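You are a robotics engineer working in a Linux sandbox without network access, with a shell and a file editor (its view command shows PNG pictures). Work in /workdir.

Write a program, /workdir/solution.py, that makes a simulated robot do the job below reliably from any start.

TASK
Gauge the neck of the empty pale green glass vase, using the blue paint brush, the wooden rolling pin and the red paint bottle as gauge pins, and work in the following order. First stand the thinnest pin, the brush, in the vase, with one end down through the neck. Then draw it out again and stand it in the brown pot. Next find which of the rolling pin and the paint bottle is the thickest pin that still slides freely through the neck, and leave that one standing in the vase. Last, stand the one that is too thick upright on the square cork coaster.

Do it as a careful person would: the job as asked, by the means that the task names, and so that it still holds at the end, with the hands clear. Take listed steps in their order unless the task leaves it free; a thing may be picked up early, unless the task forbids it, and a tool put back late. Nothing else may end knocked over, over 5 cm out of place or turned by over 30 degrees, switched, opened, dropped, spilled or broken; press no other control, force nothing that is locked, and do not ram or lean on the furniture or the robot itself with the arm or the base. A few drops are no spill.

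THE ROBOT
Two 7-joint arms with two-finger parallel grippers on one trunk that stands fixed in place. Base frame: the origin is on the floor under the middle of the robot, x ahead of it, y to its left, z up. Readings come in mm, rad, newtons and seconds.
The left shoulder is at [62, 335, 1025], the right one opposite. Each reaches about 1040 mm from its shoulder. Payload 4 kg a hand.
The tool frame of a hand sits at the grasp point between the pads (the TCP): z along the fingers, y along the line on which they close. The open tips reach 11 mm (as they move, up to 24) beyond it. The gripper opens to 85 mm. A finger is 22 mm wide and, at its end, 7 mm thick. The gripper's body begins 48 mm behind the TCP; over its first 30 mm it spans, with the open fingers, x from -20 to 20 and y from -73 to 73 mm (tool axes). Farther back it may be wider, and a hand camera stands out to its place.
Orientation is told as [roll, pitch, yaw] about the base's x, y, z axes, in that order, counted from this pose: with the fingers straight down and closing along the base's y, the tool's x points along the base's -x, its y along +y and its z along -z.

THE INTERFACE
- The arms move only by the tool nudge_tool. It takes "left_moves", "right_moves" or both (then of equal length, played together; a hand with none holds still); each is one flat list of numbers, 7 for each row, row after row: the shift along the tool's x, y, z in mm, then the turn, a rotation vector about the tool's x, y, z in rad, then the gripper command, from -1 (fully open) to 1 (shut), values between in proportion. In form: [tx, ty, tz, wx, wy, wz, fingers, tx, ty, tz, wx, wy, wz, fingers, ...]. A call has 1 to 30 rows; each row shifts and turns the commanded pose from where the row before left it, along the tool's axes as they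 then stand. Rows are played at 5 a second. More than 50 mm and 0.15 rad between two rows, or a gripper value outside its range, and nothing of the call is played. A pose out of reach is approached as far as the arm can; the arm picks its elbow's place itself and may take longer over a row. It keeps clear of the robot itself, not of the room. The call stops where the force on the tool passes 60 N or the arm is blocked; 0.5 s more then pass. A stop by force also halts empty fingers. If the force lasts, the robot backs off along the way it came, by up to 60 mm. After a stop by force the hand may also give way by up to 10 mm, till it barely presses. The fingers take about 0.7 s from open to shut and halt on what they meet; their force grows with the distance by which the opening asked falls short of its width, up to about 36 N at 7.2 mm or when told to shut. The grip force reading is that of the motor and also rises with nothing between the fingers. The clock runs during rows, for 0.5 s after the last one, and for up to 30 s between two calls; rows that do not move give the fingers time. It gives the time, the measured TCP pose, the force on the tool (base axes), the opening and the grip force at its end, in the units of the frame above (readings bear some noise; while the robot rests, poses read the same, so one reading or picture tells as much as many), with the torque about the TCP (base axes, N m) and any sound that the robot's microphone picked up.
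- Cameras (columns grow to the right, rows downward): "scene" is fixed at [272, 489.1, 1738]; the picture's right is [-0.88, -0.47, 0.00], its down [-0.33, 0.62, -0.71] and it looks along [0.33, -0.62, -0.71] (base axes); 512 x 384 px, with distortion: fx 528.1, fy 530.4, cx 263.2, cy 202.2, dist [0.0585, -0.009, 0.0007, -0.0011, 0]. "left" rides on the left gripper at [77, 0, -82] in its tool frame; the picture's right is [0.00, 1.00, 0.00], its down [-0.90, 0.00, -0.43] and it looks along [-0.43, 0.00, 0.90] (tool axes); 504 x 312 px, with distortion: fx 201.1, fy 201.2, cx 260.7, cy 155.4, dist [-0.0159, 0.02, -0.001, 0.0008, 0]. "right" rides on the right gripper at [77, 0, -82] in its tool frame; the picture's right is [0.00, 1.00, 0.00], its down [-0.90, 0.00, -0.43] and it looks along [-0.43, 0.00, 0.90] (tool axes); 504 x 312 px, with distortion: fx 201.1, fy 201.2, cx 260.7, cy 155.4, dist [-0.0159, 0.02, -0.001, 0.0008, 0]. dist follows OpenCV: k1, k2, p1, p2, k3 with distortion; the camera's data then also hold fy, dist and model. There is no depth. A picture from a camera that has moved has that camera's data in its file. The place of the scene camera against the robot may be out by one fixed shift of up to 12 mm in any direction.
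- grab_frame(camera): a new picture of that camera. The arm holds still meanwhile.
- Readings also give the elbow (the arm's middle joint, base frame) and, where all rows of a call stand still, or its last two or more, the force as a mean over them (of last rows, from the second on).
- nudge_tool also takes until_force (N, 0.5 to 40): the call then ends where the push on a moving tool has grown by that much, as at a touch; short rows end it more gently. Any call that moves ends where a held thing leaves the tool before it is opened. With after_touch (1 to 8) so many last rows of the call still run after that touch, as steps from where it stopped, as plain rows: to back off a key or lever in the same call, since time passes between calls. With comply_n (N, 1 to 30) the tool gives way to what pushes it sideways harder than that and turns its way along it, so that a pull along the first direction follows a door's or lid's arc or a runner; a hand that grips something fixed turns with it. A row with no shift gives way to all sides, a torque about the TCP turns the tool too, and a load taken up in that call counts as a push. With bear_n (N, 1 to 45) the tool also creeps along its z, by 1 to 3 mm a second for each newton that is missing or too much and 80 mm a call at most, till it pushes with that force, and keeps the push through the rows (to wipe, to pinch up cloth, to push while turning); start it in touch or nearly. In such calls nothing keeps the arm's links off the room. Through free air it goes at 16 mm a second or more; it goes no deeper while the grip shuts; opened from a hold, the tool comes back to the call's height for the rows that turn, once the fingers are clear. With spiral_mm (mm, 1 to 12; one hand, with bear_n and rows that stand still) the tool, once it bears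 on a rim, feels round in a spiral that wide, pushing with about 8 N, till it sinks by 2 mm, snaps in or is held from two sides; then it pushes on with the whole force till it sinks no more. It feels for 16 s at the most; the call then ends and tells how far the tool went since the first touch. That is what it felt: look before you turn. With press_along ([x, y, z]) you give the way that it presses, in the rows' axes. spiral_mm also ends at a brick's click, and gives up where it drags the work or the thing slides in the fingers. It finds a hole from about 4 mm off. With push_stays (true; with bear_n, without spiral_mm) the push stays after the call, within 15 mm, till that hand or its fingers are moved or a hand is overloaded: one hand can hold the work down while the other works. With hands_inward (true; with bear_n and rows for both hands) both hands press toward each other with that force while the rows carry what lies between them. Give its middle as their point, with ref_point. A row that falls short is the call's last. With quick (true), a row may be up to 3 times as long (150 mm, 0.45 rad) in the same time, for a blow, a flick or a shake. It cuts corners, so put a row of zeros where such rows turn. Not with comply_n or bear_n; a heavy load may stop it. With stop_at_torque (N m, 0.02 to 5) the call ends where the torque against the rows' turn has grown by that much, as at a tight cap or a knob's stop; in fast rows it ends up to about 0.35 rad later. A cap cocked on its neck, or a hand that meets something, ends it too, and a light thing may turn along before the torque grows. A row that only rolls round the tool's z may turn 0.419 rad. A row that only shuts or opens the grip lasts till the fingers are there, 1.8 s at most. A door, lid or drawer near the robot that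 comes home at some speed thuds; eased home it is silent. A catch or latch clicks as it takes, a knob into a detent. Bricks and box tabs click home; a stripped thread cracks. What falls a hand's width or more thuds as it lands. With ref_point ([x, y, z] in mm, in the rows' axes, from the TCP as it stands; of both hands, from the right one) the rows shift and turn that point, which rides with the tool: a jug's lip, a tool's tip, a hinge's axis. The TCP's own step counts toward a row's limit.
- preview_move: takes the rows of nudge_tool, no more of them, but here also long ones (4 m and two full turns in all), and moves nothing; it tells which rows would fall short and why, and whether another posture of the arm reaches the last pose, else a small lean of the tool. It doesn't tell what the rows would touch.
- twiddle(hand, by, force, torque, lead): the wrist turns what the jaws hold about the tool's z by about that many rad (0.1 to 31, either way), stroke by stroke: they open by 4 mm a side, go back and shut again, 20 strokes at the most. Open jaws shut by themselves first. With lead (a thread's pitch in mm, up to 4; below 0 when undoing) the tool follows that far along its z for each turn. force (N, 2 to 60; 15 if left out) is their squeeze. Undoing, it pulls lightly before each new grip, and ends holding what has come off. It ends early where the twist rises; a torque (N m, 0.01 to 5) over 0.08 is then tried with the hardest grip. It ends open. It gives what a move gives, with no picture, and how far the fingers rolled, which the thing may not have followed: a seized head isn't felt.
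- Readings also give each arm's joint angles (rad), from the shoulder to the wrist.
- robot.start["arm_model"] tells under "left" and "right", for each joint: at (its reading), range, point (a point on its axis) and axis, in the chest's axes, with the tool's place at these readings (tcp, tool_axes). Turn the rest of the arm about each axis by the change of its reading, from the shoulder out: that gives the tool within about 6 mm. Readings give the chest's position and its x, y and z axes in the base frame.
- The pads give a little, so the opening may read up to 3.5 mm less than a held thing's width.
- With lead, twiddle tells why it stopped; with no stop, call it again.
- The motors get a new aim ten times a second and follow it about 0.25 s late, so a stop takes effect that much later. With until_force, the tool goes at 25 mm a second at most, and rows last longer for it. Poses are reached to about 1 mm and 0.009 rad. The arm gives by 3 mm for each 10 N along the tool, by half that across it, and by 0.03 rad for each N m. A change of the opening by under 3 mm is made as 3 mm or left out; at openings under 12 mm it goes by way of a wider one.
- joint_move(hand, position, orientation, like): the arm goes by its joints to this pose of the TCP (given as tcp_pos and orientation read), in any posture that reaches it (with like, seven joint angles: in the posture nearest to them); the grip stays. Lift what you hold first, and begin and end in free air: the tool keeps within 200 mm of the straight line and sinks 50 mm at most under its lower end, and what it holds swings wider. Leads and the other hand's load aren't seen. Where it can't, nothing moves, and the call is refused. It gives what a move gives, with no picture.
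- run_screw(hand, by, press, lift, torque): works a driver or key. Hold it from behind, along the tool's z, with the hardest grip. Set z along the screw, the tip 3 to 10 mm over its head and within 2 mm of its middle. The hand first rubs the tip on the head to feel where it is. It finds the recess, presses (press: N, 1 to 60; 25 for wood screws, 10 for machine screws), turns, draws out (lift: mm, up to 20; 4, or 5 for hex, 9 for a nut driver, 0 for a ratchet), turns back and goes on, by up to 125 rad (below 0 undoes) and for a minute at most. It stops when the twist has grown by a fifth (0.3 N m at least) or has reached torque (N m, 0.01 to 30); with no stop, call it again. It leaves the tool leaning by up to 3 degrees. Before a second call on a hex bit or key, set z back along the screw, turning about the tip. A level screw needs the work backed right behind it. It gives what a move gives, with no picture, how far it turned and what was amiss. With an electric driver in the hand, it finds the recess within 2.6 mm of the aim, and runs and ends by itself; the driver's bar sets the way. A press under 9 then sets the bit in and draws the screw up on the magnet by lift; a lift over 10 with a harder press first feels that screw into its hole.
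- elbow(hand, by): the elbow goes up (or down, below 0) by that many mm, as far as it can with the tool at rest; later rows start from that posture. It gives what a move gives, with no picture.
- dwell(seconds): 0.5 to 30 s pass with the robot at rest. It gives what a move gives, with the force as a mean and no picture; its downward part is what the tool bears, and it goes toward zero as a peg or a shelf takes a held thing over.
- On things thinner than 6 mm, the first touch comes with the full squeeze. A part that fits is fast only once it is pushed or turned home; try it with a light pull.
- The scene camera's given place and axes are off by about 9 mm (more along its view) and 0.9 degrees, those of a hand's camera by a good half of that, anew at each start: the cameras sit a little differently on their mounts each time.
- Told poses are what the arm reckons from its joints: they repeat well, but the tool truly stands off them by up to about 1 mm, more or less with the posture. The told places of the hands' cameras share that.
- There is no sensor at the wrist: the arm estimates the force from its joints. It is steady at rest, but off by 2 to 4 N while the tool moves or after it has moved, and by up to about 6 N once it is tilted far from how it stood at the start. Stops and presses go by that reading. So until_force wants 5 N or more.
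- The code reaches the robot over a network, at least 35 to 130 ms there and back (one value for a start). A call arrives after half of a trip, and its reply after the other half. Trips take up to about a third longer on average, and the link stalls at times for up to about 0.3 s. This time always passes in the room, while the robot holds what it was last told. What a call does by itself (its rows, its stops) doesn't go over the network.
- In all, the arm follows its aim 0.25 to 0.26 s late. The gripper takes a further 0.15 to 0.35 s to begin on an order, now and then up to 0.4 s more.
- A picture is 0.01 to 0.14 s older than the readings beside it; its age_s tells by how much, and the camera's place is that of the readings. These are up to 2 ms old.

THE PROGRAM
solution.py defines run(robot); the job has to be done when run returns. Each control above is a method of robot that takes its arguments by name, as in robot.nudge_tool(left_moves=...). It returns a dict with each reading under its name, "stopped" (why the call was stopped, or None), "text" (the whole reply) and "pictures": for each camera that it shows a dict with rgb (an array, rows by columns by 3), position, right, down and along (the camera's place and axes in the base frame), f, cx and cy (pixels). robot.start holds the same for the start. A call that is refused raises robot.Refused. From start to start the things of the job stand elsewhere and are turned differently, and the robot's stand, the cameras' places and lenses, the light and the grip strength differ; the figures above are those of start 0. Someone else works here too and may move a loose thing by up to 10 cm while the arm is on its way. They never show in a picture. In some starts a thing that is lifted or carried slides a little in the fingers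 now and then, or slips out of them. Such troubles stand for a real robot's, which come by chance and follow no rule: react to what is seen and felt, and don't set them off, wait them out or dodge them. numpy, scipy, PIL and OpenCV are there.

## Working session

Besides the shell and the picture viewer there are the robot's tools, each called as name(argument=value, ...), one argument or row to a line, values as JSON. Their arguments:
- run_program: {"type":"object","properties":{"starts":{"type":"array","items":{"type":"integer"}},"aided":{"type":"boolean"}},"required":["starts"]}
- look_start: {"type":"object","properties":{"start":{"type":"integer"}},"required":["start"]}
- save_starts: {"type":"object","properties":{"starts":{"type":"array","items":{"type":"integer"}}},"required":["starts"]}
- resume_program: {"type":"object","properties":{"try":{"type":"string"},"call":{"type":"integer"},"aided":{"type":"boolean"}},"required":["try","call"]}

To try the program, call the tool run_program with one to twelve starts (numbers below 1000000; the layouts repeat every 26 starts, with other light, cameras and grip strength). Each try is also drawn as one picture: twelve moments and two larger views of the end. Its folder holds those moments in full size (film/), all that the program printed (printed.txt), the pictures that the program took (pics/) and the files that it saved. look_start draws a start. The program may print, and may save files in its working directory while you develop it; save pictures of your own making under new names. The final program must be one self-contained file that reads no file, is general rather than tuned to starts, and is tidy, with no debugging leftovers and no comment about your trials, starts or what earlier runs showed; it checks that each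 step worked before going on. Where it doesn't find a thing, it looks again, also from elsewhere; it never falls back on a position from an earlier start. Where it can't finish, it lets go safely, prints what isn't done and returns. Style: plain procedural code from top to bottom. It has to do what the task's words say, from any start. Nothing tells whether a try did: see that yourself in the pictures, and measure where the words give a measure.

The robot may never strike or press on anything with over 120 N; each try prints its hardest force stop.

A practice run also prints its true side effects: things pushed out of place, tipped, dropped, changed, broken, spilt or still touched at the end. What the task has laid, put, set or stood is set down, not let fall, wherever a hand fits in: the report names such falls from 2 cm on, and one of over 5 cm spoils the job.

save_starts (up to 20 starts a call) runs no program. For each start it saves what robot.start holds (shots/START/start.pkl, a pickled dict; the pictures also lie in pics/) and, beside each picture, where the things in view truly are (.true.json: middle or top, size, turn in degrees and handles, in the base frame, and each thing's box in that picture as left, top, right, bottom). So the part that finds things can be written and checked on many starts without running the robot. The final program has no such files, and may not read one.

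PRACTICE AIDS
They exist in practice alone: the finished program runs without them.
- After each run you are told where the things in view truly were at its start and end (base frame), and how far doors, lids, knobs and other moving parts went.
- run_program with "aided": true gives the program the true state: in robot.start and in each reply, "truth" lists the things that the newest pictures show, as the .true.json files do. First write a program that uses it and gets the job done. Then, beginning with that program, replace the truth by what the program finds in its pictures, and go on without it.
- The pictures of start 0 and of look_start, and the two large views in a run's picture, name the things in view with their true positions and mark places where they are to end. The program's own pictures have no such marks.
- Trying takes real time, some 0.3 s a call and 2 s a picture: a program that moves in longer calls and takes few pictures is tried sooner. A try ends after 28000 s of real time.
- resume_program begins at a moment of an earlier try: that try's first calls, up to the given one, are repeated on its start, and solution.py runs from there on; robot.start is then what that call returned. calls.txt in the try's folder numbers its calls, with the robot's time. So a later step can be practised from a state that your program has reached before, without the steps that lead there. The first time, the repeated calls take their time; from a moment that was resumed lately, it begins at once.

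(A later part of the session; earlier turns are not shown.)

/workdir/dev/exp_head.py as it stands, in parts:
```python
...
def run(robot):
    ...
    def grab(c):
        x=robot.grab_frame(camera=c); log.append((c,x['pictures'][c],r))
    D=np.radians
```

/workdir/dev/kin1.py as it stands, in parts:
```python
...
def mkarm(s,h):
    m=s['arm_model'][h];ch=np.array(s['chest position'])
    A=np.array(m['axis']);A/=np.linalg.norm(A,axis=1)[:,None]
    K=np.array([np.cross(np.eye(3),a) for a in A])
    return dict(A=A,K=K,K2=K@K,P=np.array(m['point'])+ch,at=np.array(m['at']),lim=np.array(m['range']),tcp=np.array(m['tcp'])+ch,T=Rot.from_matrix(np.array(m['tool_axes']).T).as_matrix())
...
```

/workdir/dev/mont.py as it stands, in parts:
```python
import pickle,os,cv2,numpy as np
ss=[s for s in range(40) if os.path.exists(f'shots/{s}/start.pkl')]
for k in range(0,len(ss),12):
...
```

View /workdir/dev/v.png

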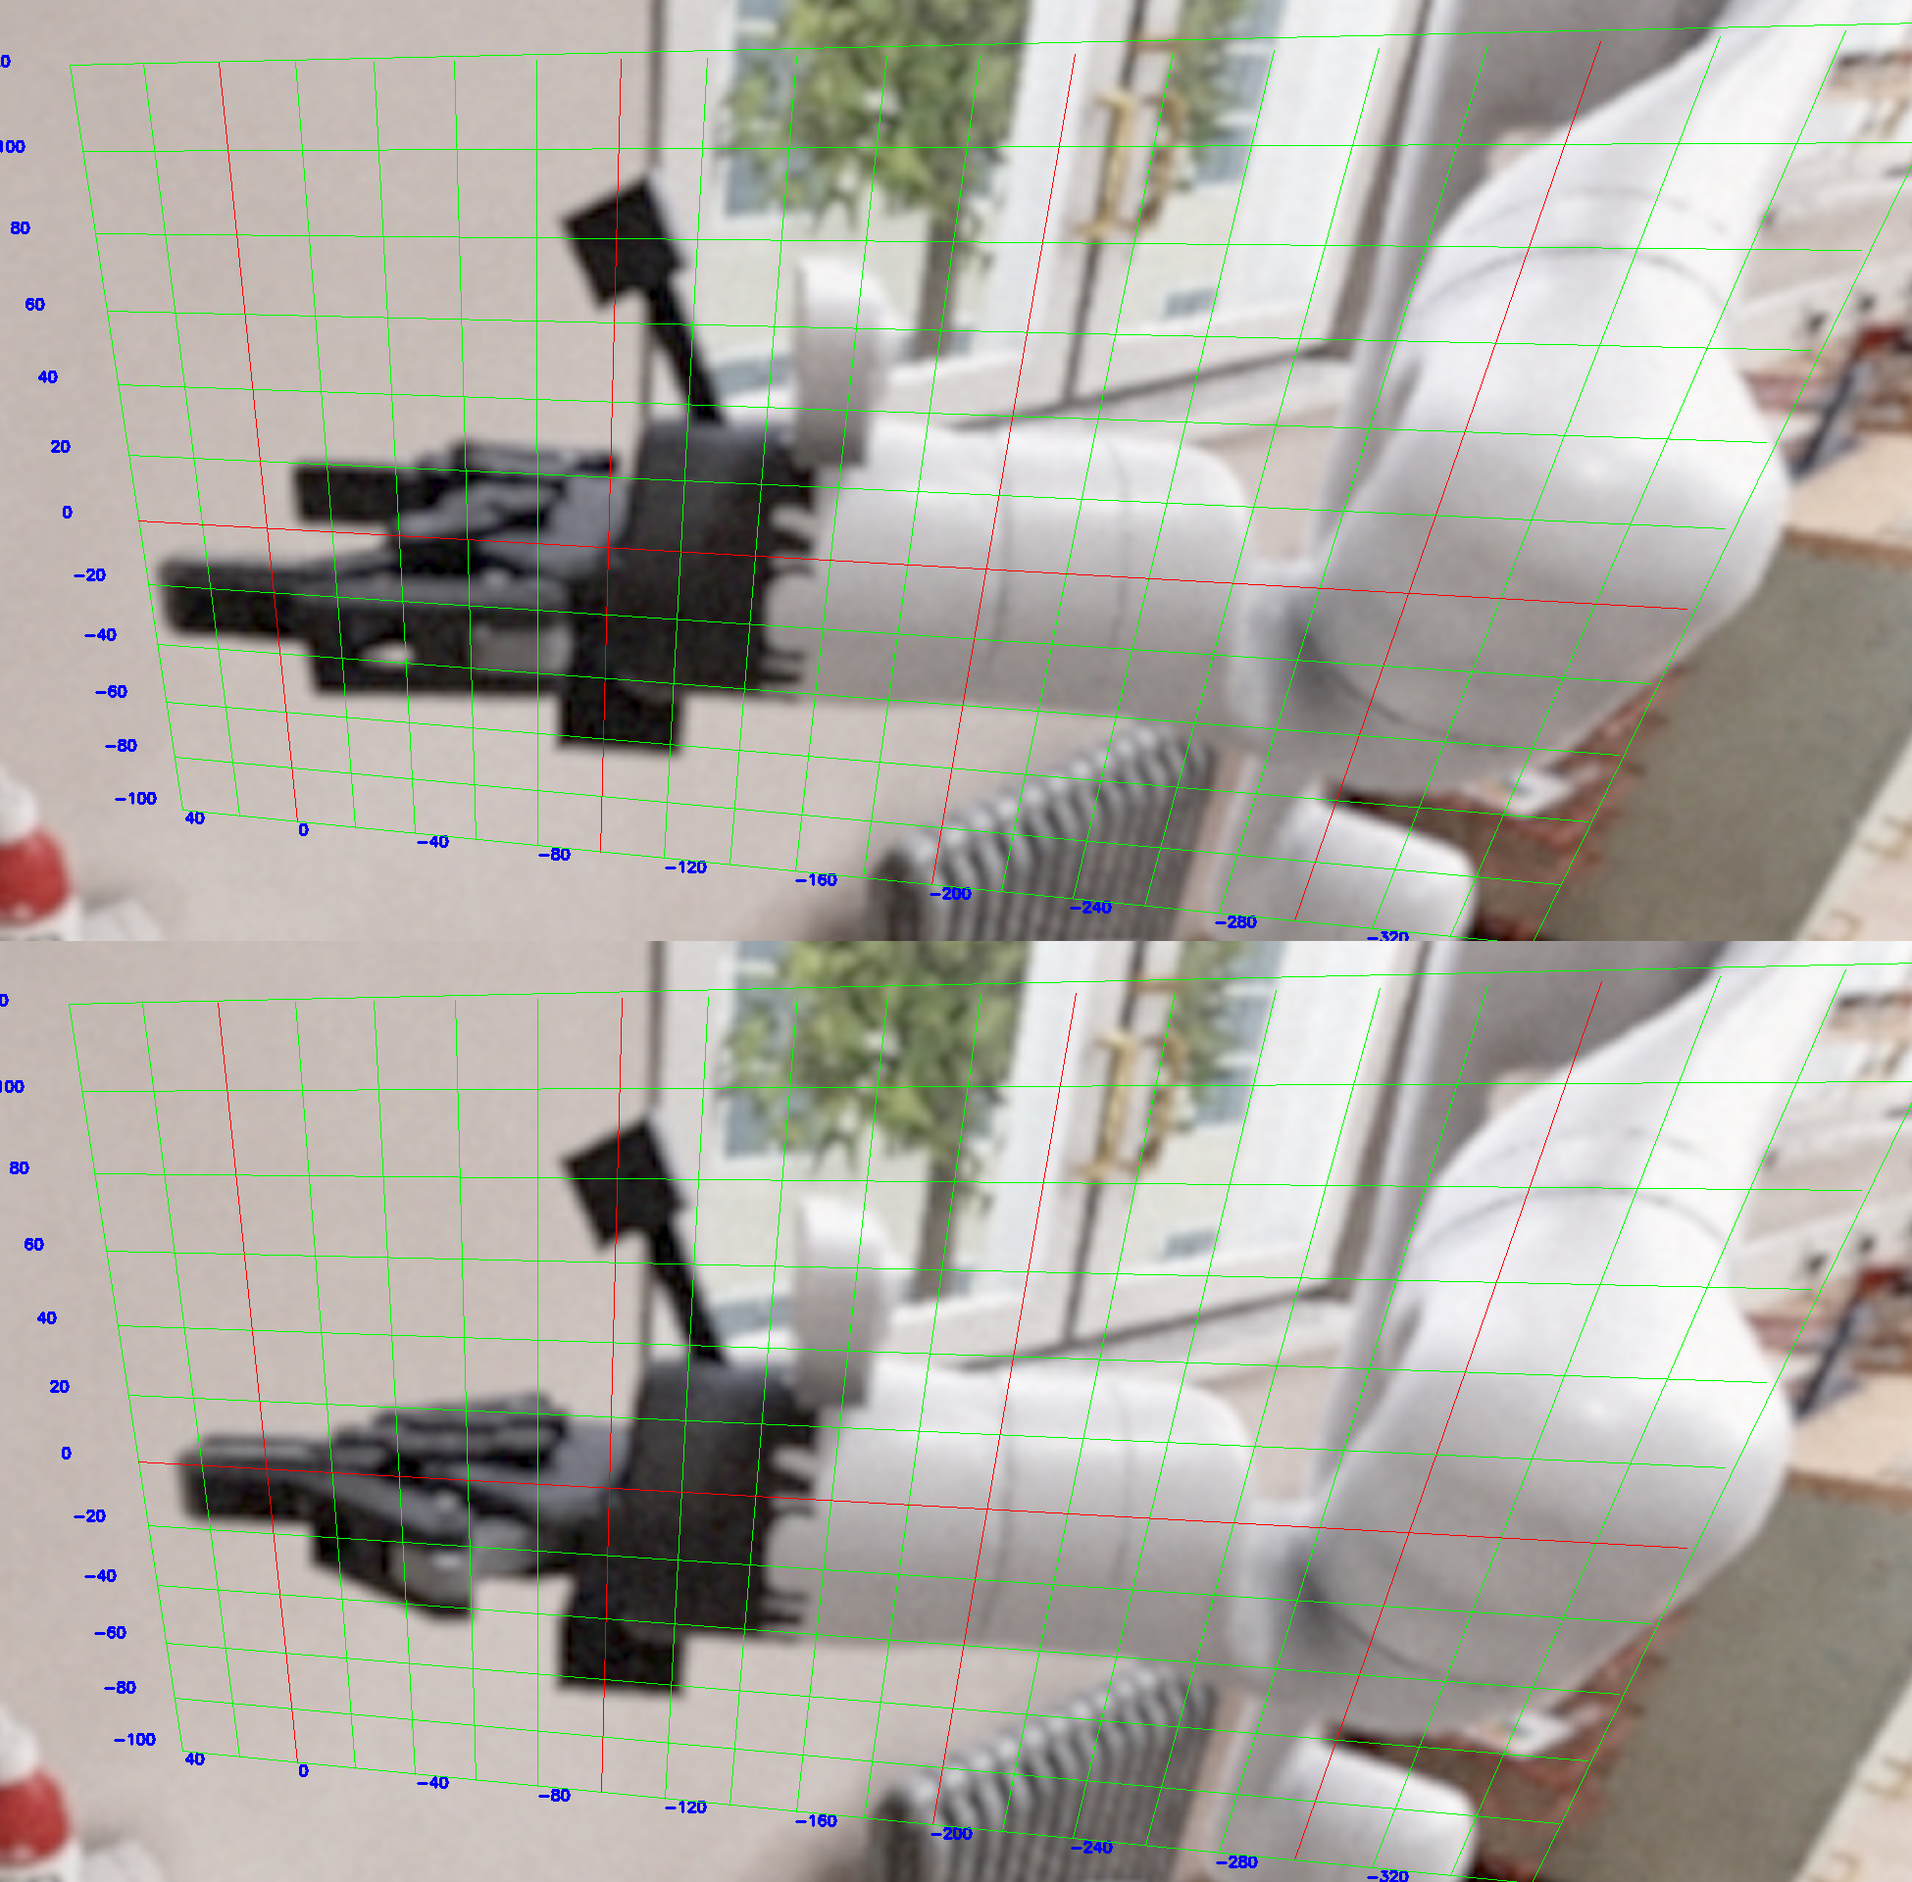

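View /workdir/dev/v2.png

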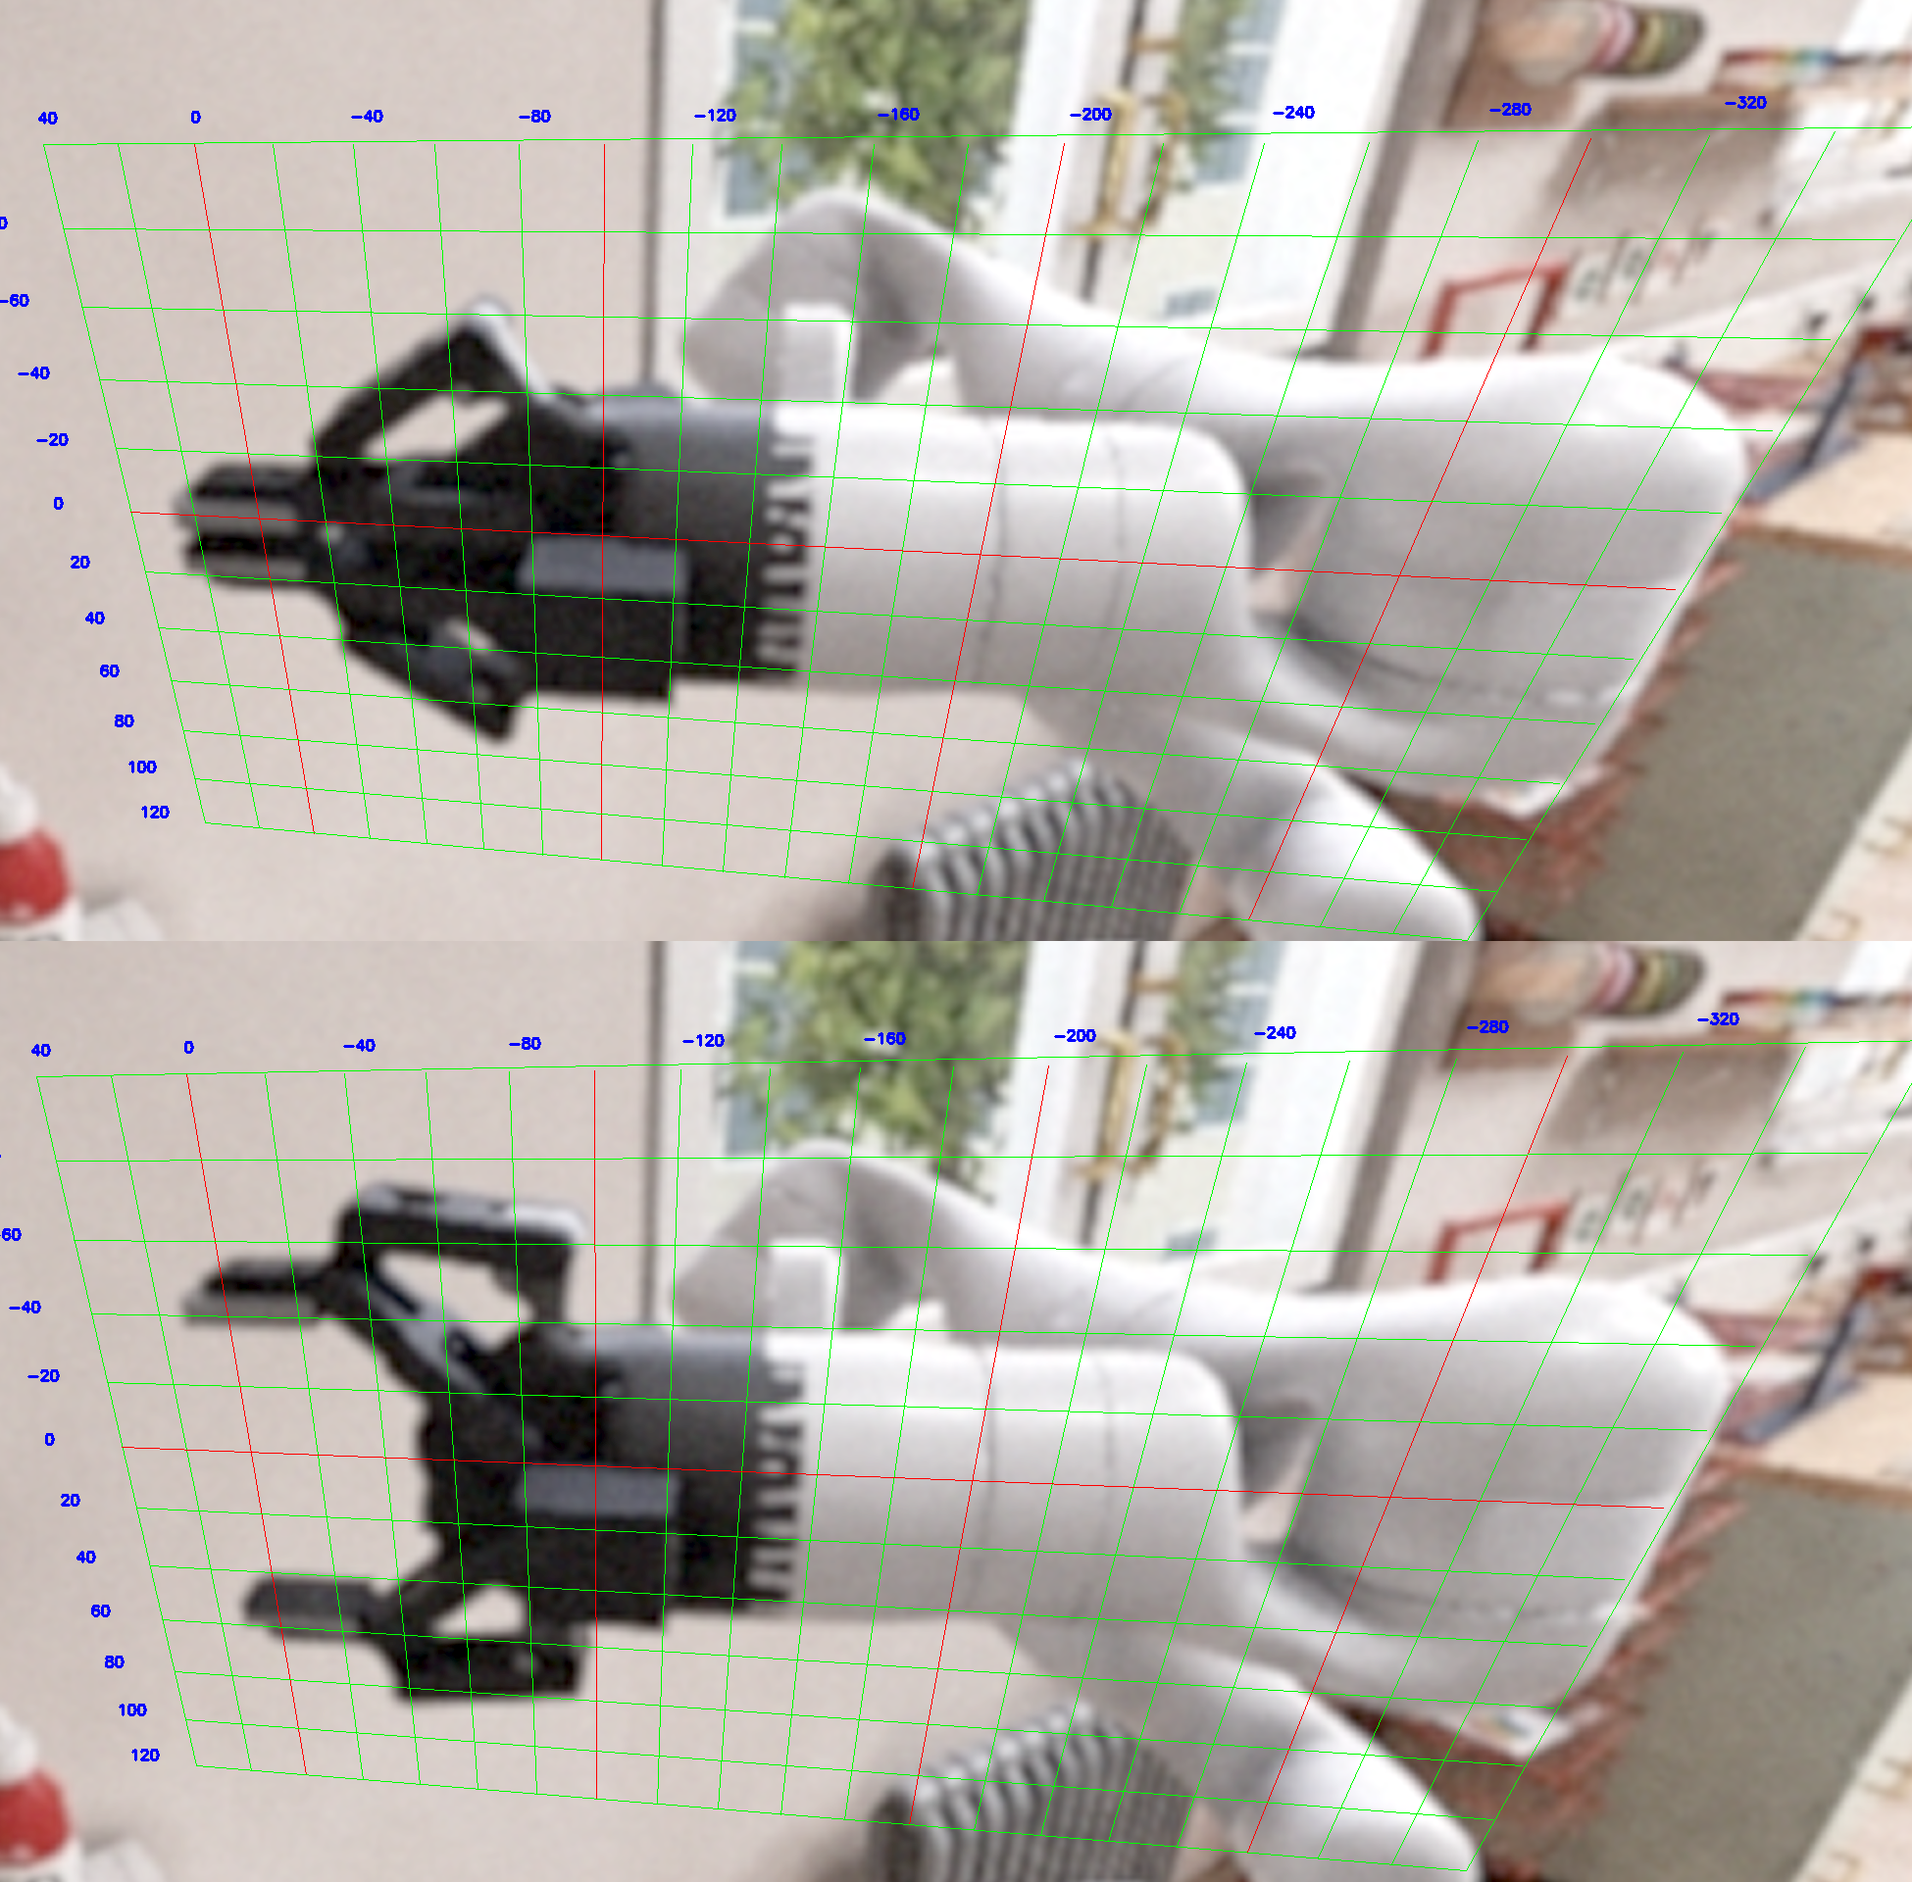

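```bash
cd /workdir && python3 - <<'E'
import cv2,numpy as np,pickle,sys
sys.path.insert(0,'dev')
from kin1 import *
def proj(c,X):
    d=np.atleast_2d(X)-c['position'];R=np.array([c['right'],c['down'],c['along']])
    K=np.array([[c['f'],0,c['cx']],[0,c['fy'],c['cy']],[0,0,1]])
    return cv2.projectPoints(d@R.T,np.zeros(3),np.zeros(3),K,c['dist'])[0][:,0]
u,v=np.meshgrid(np.arange(100,900.),np.arange(750,250,-1.))
X=np.stack([(u+v)/2**.5,(v-u)/2**.5,930+0*u],-1).reshape(-1,3)
out=[]
log=pickle.load(open('runs/004_start0/log.pkl','rb'))
cs=[log[i][1] for i in (0,15,16)]+[pickle.load(open(f'shots/{s}/start.pkl','rb'))['pictures']['scene'] for s in (0,1,5,9,22,23,7,6,20)]
for c in cs:
    m=proj(c,X).reshape(*u.shape,2).astype(np.float32)
    im=cv2.remap(c['rgb'][:,:,::-1].copy(),m[...,0],m[...,1],cv2.INTER_CUBIC)
    for a in range(100,900,100): cv2.line(im,(a-100,0),(a-100,500),(0,255,0),1);cv2.putText(im,str(a),(a-100,12),0,0.5,(255,0,0),1)
    for a in range(300,750,100): cv2.line(im,(0,750-a),(800,750-a),(0,255,0),1);cv2.putText(im,str(a),(0,750-a),0,0.5,(255,0,0),1)
    out.append(im)
cv2.imwrite('dev/v.png',np.vstack([np.hstack(out[i:i+3]) for i in range(0,12,3)]))
E
```

```text
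(no output)
```

View /workdir/dev/v.png

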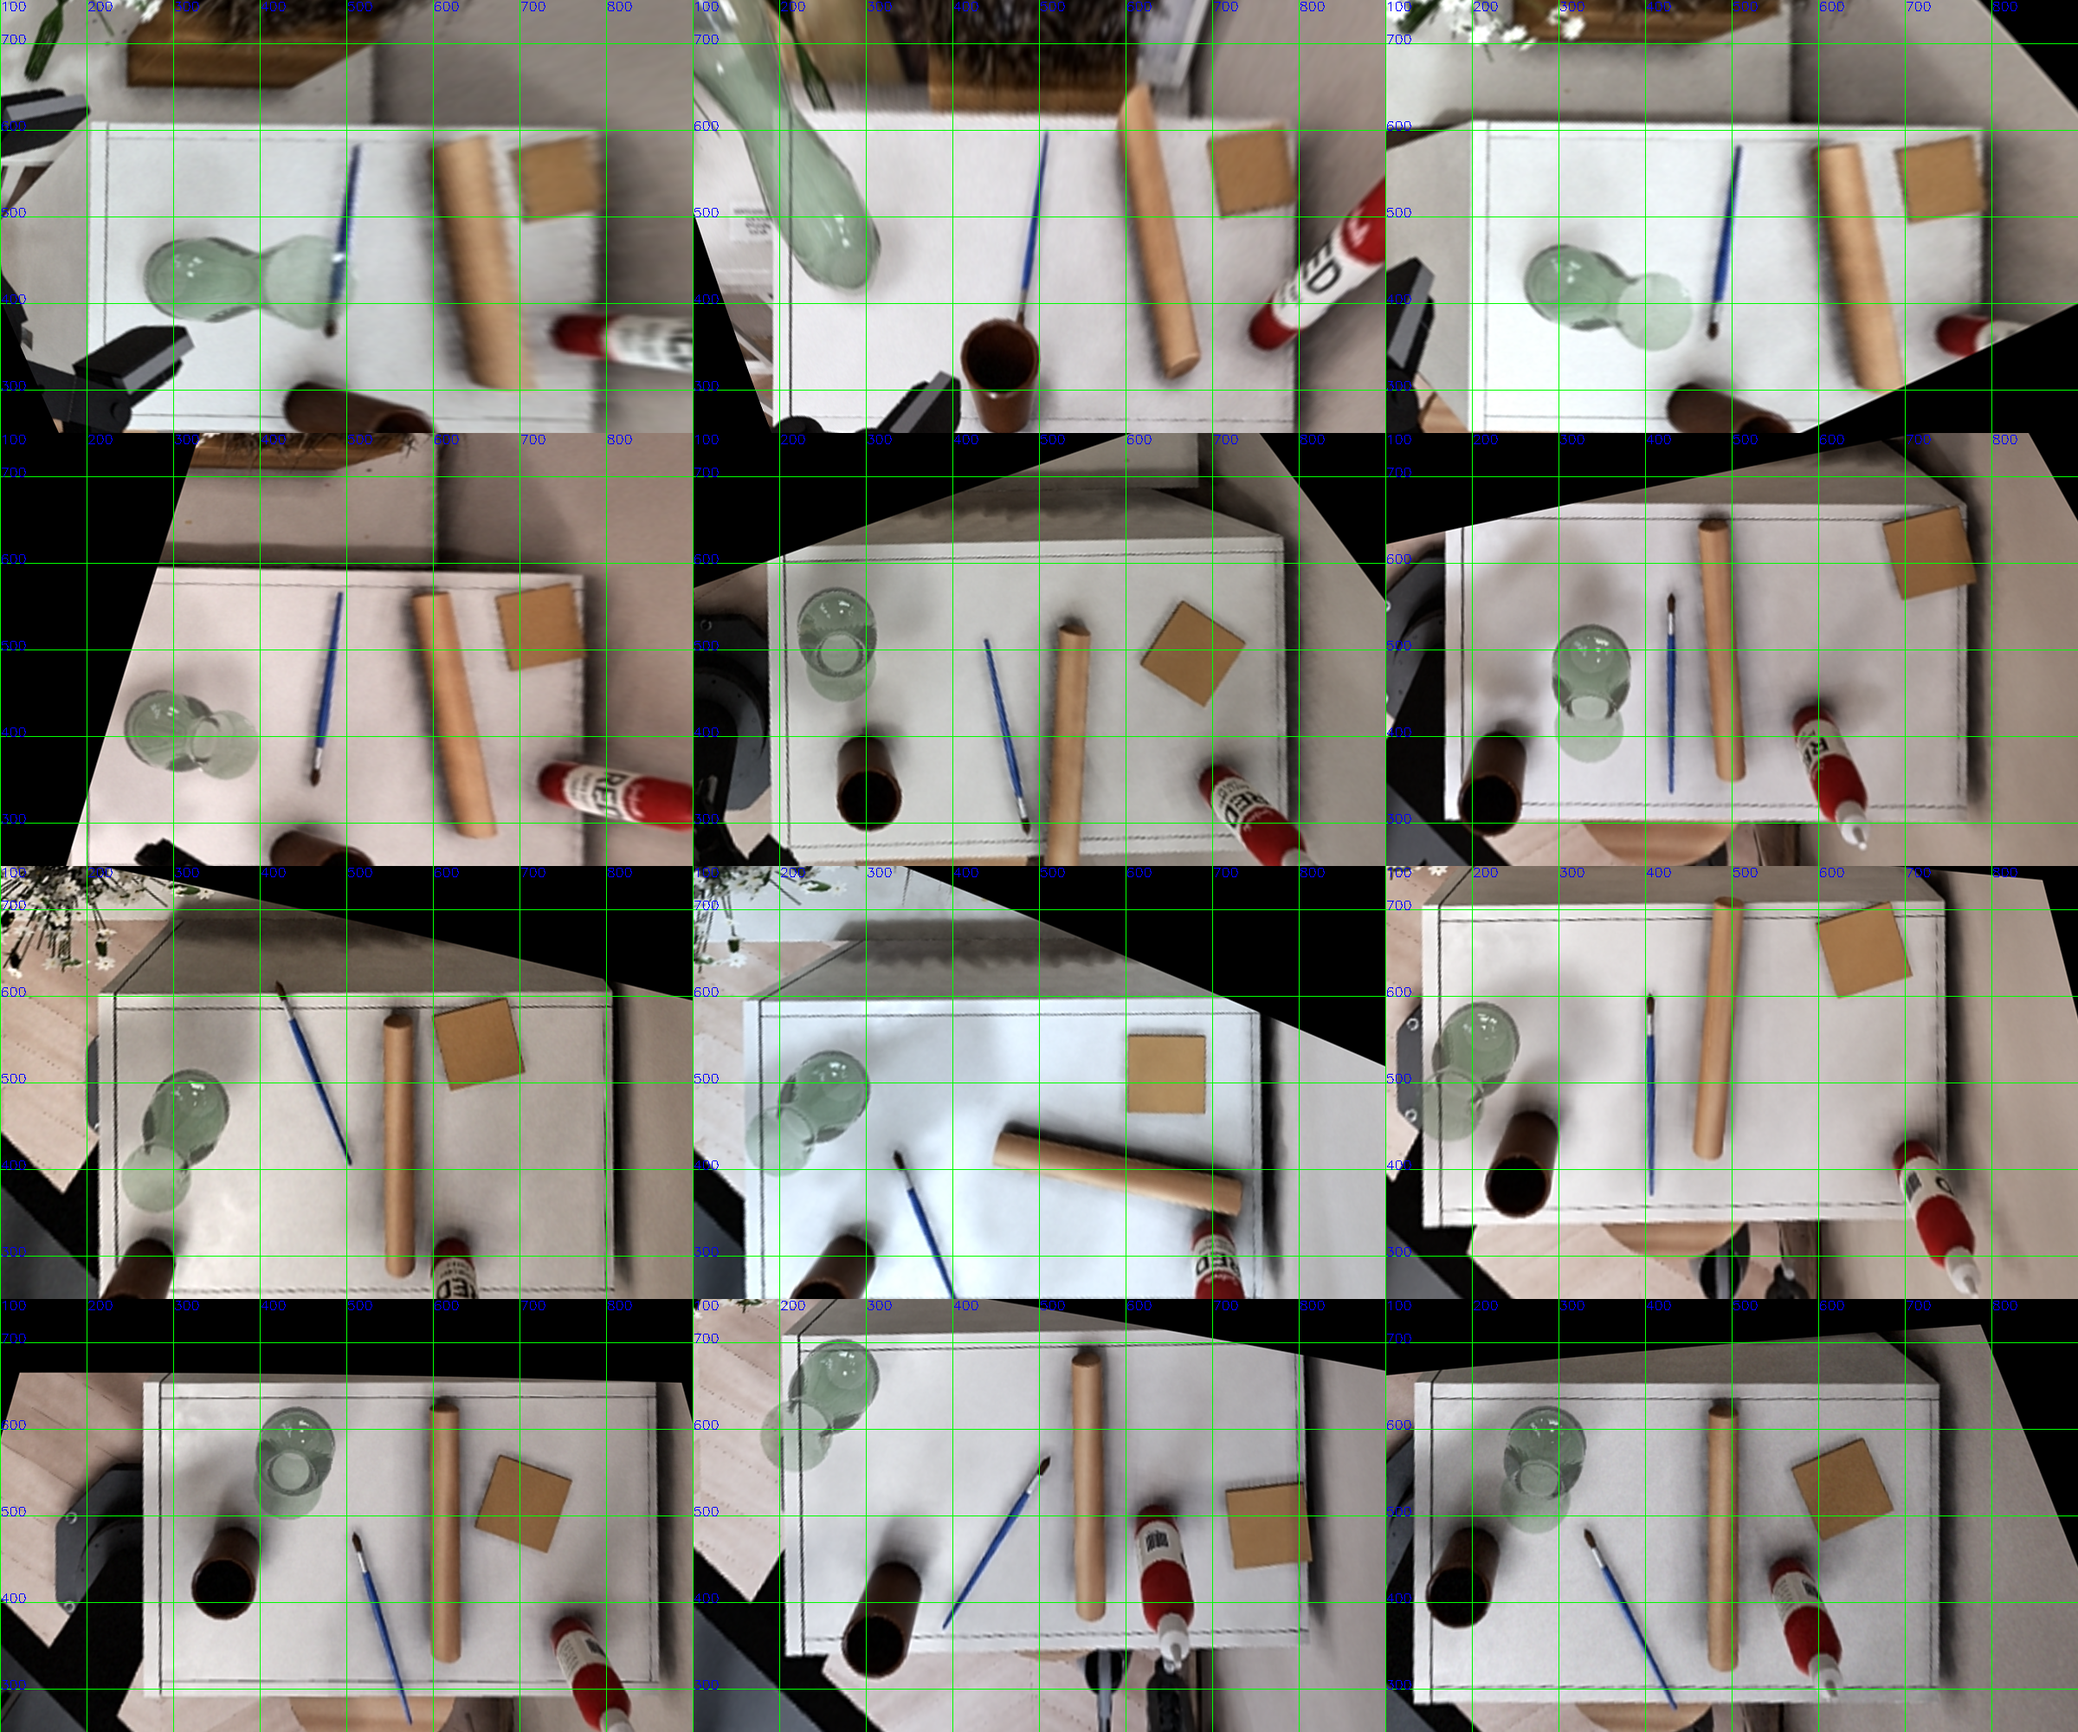

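```bash
mkdir -p /workdir/src && cd /workdir && cat > src/a_base.py <<'E'
"""Gauge the neck of a glass vase with a brush, a rolling pin and a paint bottle.

Lengths are in mm and angles in rad. A pose is a 4 x 4 matrix in the base frame.
The frame of a thing sits in the middle of its foot, with z along its axis.
"""
import itertools
from types import SimpleNamespace

import cv2
import numpy as np
from scipy.spatial.transform import Rotation

HANDS = ("left", "right")
OTHER = {"left": "right", "right": "left"}
X, Y, Z = np.eye(3)
FINGERS_DOWN = np.diag([-1.0, 1.0, -1.0])
OPEN = 85.0

# Outlines of the round things, as (height, radius) from the foot up.
PROFILE = {
    "brush": [(0, 1.8), (125, 4.3), (173, 3.8), (206, 3.4), (216, 4.2), (230, 0.8)],
    "rolling pin": [(0, 16), (1.5, 17), (278.5, 17), (280, 16)],
    "bottle": [(0, 23), (4, 25), (118, 25), (138, 13), (153, 13), (156, 4), (172, 2.5)],
    "vase": [(0, 30), (10, 38), (30, 42), (55, 38), (80, 28), (100, 23), (136, 35)],
    "pot": [(0, 29), (8, 32), (70, 35)],
}
PINS = ("brush", "rolling pin", "bottle")
THINGS = PINS + ("vase", "pot", "coaster")
COASTER_HALF, COASTER_TOP = 45.0, 4.0
VESSEL_FLOOR = 5.0

# The cabinet's frame sits in the middle of its top, with x toward the wall.
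CABINET_HALF = np.array([300.0, 183.0])
CABINET_HEIGHT = 930.0


class Trouble(Exception):
    """A step did not work out."""


# ---------------------------------------------------------------- geometry

def unit(vectors):
    return vectors / np.maximum(np.linalg.norm(vectors, axis=-1, keepdims=True), 1e-12)


def turn(rotation_vectors):
    vectors = np.asarray(rotation_vectors, float)
    matrices = Rotation.from_rotvec(vectors.reshape(-1, 3)).as_matrix()
    return matrices.reshape(vectors.shape[:-1] + (3, 3))


def about(axis, angles):
    return turn(np.asarray(angles, float)[..., None] * axis)


def turn_vector(matrices):
    vectors = Rotation.from_matrix(matrices.reshape(-1, 3, 3)).as_rotvec()
    return vectors.reshape(matrices.shape[:-2] + (3,))


def frame(position=(0, 0, 0), rotation=np.eye(3)):
    position, rotation = np.asarray(position, float), np.asarray(rotation, float)
    pose = np.zeros(np.broadcast_shapes(position.shape[:-1], rotation.shape[:-2]) + (4, 4))
    pose[..., :3, :3], pose[..., :3, 3], pose[..., 3, 3] = rotation, position, 1
    return pose


def spin(axis, angles):
    return frame(rotation=about(axis, angles))


def inverse(pose):
    rotation = np.swapaxes(pose[..., :3, :3], -1, -2)
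    return frame(-(rotation @ pose[..., :3, 3:])[..., 0], rotation)


def apply(pose, points):
    return points @ np.swapaxes(pose[..., :3, :3], -1, -2) + pose[..., None, :3, 3]


def shifted(pose, shift):
    return frame(pose[..., :3, 3] + shift, pose[..., :3, :3])


def along(position, axis):
    """Poses at these positions whose z points along these axes."""
    axis = unit(np.asarray(axis, float))
    heading = np.arctan2(axis[..., 1], axis[..., 0])
    tilt = np.arccos(np.clip(axis[..., 2], -1, 1))
    return frame(position, about(Z, heading) @ about(Y, tilt))


def grid(*values):
    """All combinations of the values, as one array for each kind of value."""
    return [column.ravel() for column in np.meshgrid(*values, indexing="ij")]


def length_of(name):
    return COASTER_TOP if name == "coaster" else PROFILE[name][-1][0]


def radius_at(name, height):
    return np.interp(height, *np.transpose(PROFILE[name]))


def radius_of(name):
    return COASTER_HALF * 2 ** 0.5 if name == "coaster" else max(r for _, r in PROFILE[name])


def tilt_of(pose):
    return np.arccos(np.clip(pose[..., 2, 2], -1, 1))


def axis_points(name, pose, count=2):
    return apply(pose, np.linspace(0, length_of(name), count)[:, None] * Z)


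def apart(name, pose, other):
    """How far the ends of a thing lie from each other in two poses."""
    ends, other_ends = axis_points(name, pose), axis_points(name, other)
    distance = np.linalg.norm(ends - other_ends, axis=-1).max(-1)
    if name == "rolling pin":
        return np.minimum(distance, np.linalg.norm(ends - other_ends[..., ::-1, :], axis=-1).max(-1))
    return distance


E
cat > src/b_kin.py <<'E'
# ---------------------------------------------------------------- kinematics

def read_arm(start, hand):
    """The arm's joint axes and tool pose, with all joints at zero."""
    model, chest = start["arm_model"][hand], np.array(start["chest position"])
    tool_axes = Rotation.from_matrix(np.transpose(model["tool_axes"])).as_matrix()
    arm = SimpleNamespace(axes=unit(np.array(model["axis"])), points=model["point"] + chest,
                          tool=frame(model["tcp"] + chest, tool_axes), limits=np.array(model["range"]))
    tool, points, axes = forward(arm, -np.array([model["at"]]))
    arm.tool, arm.points, arm.axes = tool[0], points[0], axes[0]
    return arm


def forward(arm, joints):
    """Tool poses, joint points and joint axes for rows of joint angles."""
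    rotation, shift = np.tile(np.eye(3), (len(joints), 1, 1)), np.zeros((len(joints), 3))
    points, axes = np.empty((2, len(joints), 7, 3))
    sines, versines = np.sin(joints)[..., None, None], 1 - np.cos(joints)[..., None, None]
    for i in range(7):
        points[:, i], axes[:, i] = rotation @ arm.points[i] + shift, rotation @ arm.axes[i]
        skew = np.cross(np.eye(3), arm.axes[i])
        rotation = rotation @ (np.eye(3) + sines[:, i] * skew + versines[:, i] * (skew @ skew))
        shift = points[:, i] - rotation @ arm.points[i]
    return frame(shift, rotation) @ arm.tool, points, axes


def euler_zyz(rotation, sign):
    return np.stack([np.arctan2(sign * rotation[:, 1, 2], sign * rotation[:, 0, 2]),
                     sign * np.arccos(np.clip(rotation[:, 2, 2], -1, 1)),
                     np.arctan2(sign * rotation[:, 2, 1], -sign * rotation[:, 2, 0])], axis=1)


def rough_joints(arm, tools, swivel, wrist_sign):
    """Joint angles in closed form, neglecting the links' small side offsets."""
    shoulder = np.append(arm.points[5, :2], arm.points[1, 2])
    upper, fore = np.diff(arm.points[[1, 3, 5], 2])
    reach = tools[:, :3, 3] - tools[:, :3, 2] * (arm.tool[2, 3] - arm.points[5, 2]) - shoulder
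    span = np.linalg.norm(reach, axis=1)
    elbow = np.arccos(np.clip((span ** 2 - upper ** 2 - fore ** 2) / (2 * upper * fore), -1, 1))
    lean = np.arccos(reach[:, 2] / span) - np.arctan2(fore * np.sin(elbow), upper + fore * np.cos(elbow))
    heading = np.arctan2(reach[:, 1], reach[:, 0])
    upper_arm = about(unit(reach), swivel) @ about(Z, heading) @ about(Y, lean)
    first = euler_zyz(upper_arm, np.where(upper_arm[:, 2, 0] <= 0, 1, -1))
    rest = np.swapaxes(upper_arm @ about(Y, elbow), 1, 2) @ tools[:, :3, :3] @ arm.tool[:3, :3].T
    return np.column_stack([first, elbow, euler_zyz(rest, wrist_sign)]) * np.sign(arm.axes.sum(axis=1))


def track(arm, joints, tools, rounds=3):
    """Take the joints to nearby tool poses by the least joint motion; also says which got there."""
    for done in range(rounds + 1):
        now, points, axes = forward(arm, joints)
        error = np.hstack([(tools[..., :3, 3] - now[:, :3, 3]) / 300,
                           turn_vector(tools[..., :3, :3] @ np.swapaxes(now[:, :3, :3], 1, 2))])
        if done == rounds:
            return joints, np.abs(error).max(axis=1) < 0.002
        slopes = np.concatenate([np.cross(axes, now[:, None, :3, 3] - points) / 300, axes], axis=2)
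        normal = np.swapaxes(slopes, 1, 2) @ slopes + 1e-4 * np.eye(6)
        joints = joints + np.clip((slopes @ np.linalg.solve(normal, error[..., None]))[..., 0], -0.3, 0.3)


def strain(arm, joints):
    """0 for an easy posture, 1 and more close to a joint's end or to a straight elbow or wrist."""
    room = np.minimum(joints - arm.limits[:, 0], arm.limits[:, 1] - joints).min(axis=-1)
    terms = [(0.4 - room) / 0.32, (0.7 - joints[..., 3]) / 0.4, (0.6 - np.abs(joints[..., 5])) / 0.35]
    return np.maximum(np.max(terms, axis=0), 0)


def postures(arm, tools):
    """Rough joint angles that reach the tool poses, and the index of the pose that each reaches."""
    index, swivel, sign = grid(np.arange(len(tools)), np.radians([-50, -25, 0, 25, 50]), [-1, 1])
    joints = rough_joints(arm, tools[index], swivel, sign)
    good = strain(arm, joints) < 1
    return joints[good], index[good]


E
python3 - <<'E'
import pickle,time
exec(open('/workdir/src/a_base.py').read());exec(open('/workdir/src/b_kin.py').read())
s=pickle.load(open('/workdir/shots/0/start.pkl','rb'))
for h in HANDS:
    arm=read_arm(s,h)
    rng=np.random.default_rng(0)
    q=rng.uniform(-1,1,(2000,7))*[1,1,0.5,1,3,2,3]+[0,0.3,0,1.3,0,0,0]
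    T=forward(arm,q)[0]
    t=time.time();j,i=postures(arm,T);print(time.time()-t,len(j))
    T2=forward(arm,j)[0]
    print(np.percentile(np.linalg.norm(T2[:,:3,3]-T[i,:3,3],axis=1),[50,90,100]),np.abs(T2[:,:3,:3]-T[i,:3,:3]).max())
    t=time.time();j2,ok=track(arm,j,T[i]);print(time.time()-t,ok.mean(),np.percentile(np.abs(j2-j).max(1),[50,90,100]))
E
```

```text
0.013785362243652344 15324
[ 7.75411502 14.92632017 18.72416316] 0.0003144148971730362
0.15637421607971191 1.0 [0.01898812 0.05045385 0.47054938]
0.010219812393188477 15328
[ 7.73654966 14.919373   18.70638043] 0.0003393731241990161
0.14313149452209473 1.0 [0.01904651 0.05073118 0.48722891]
```

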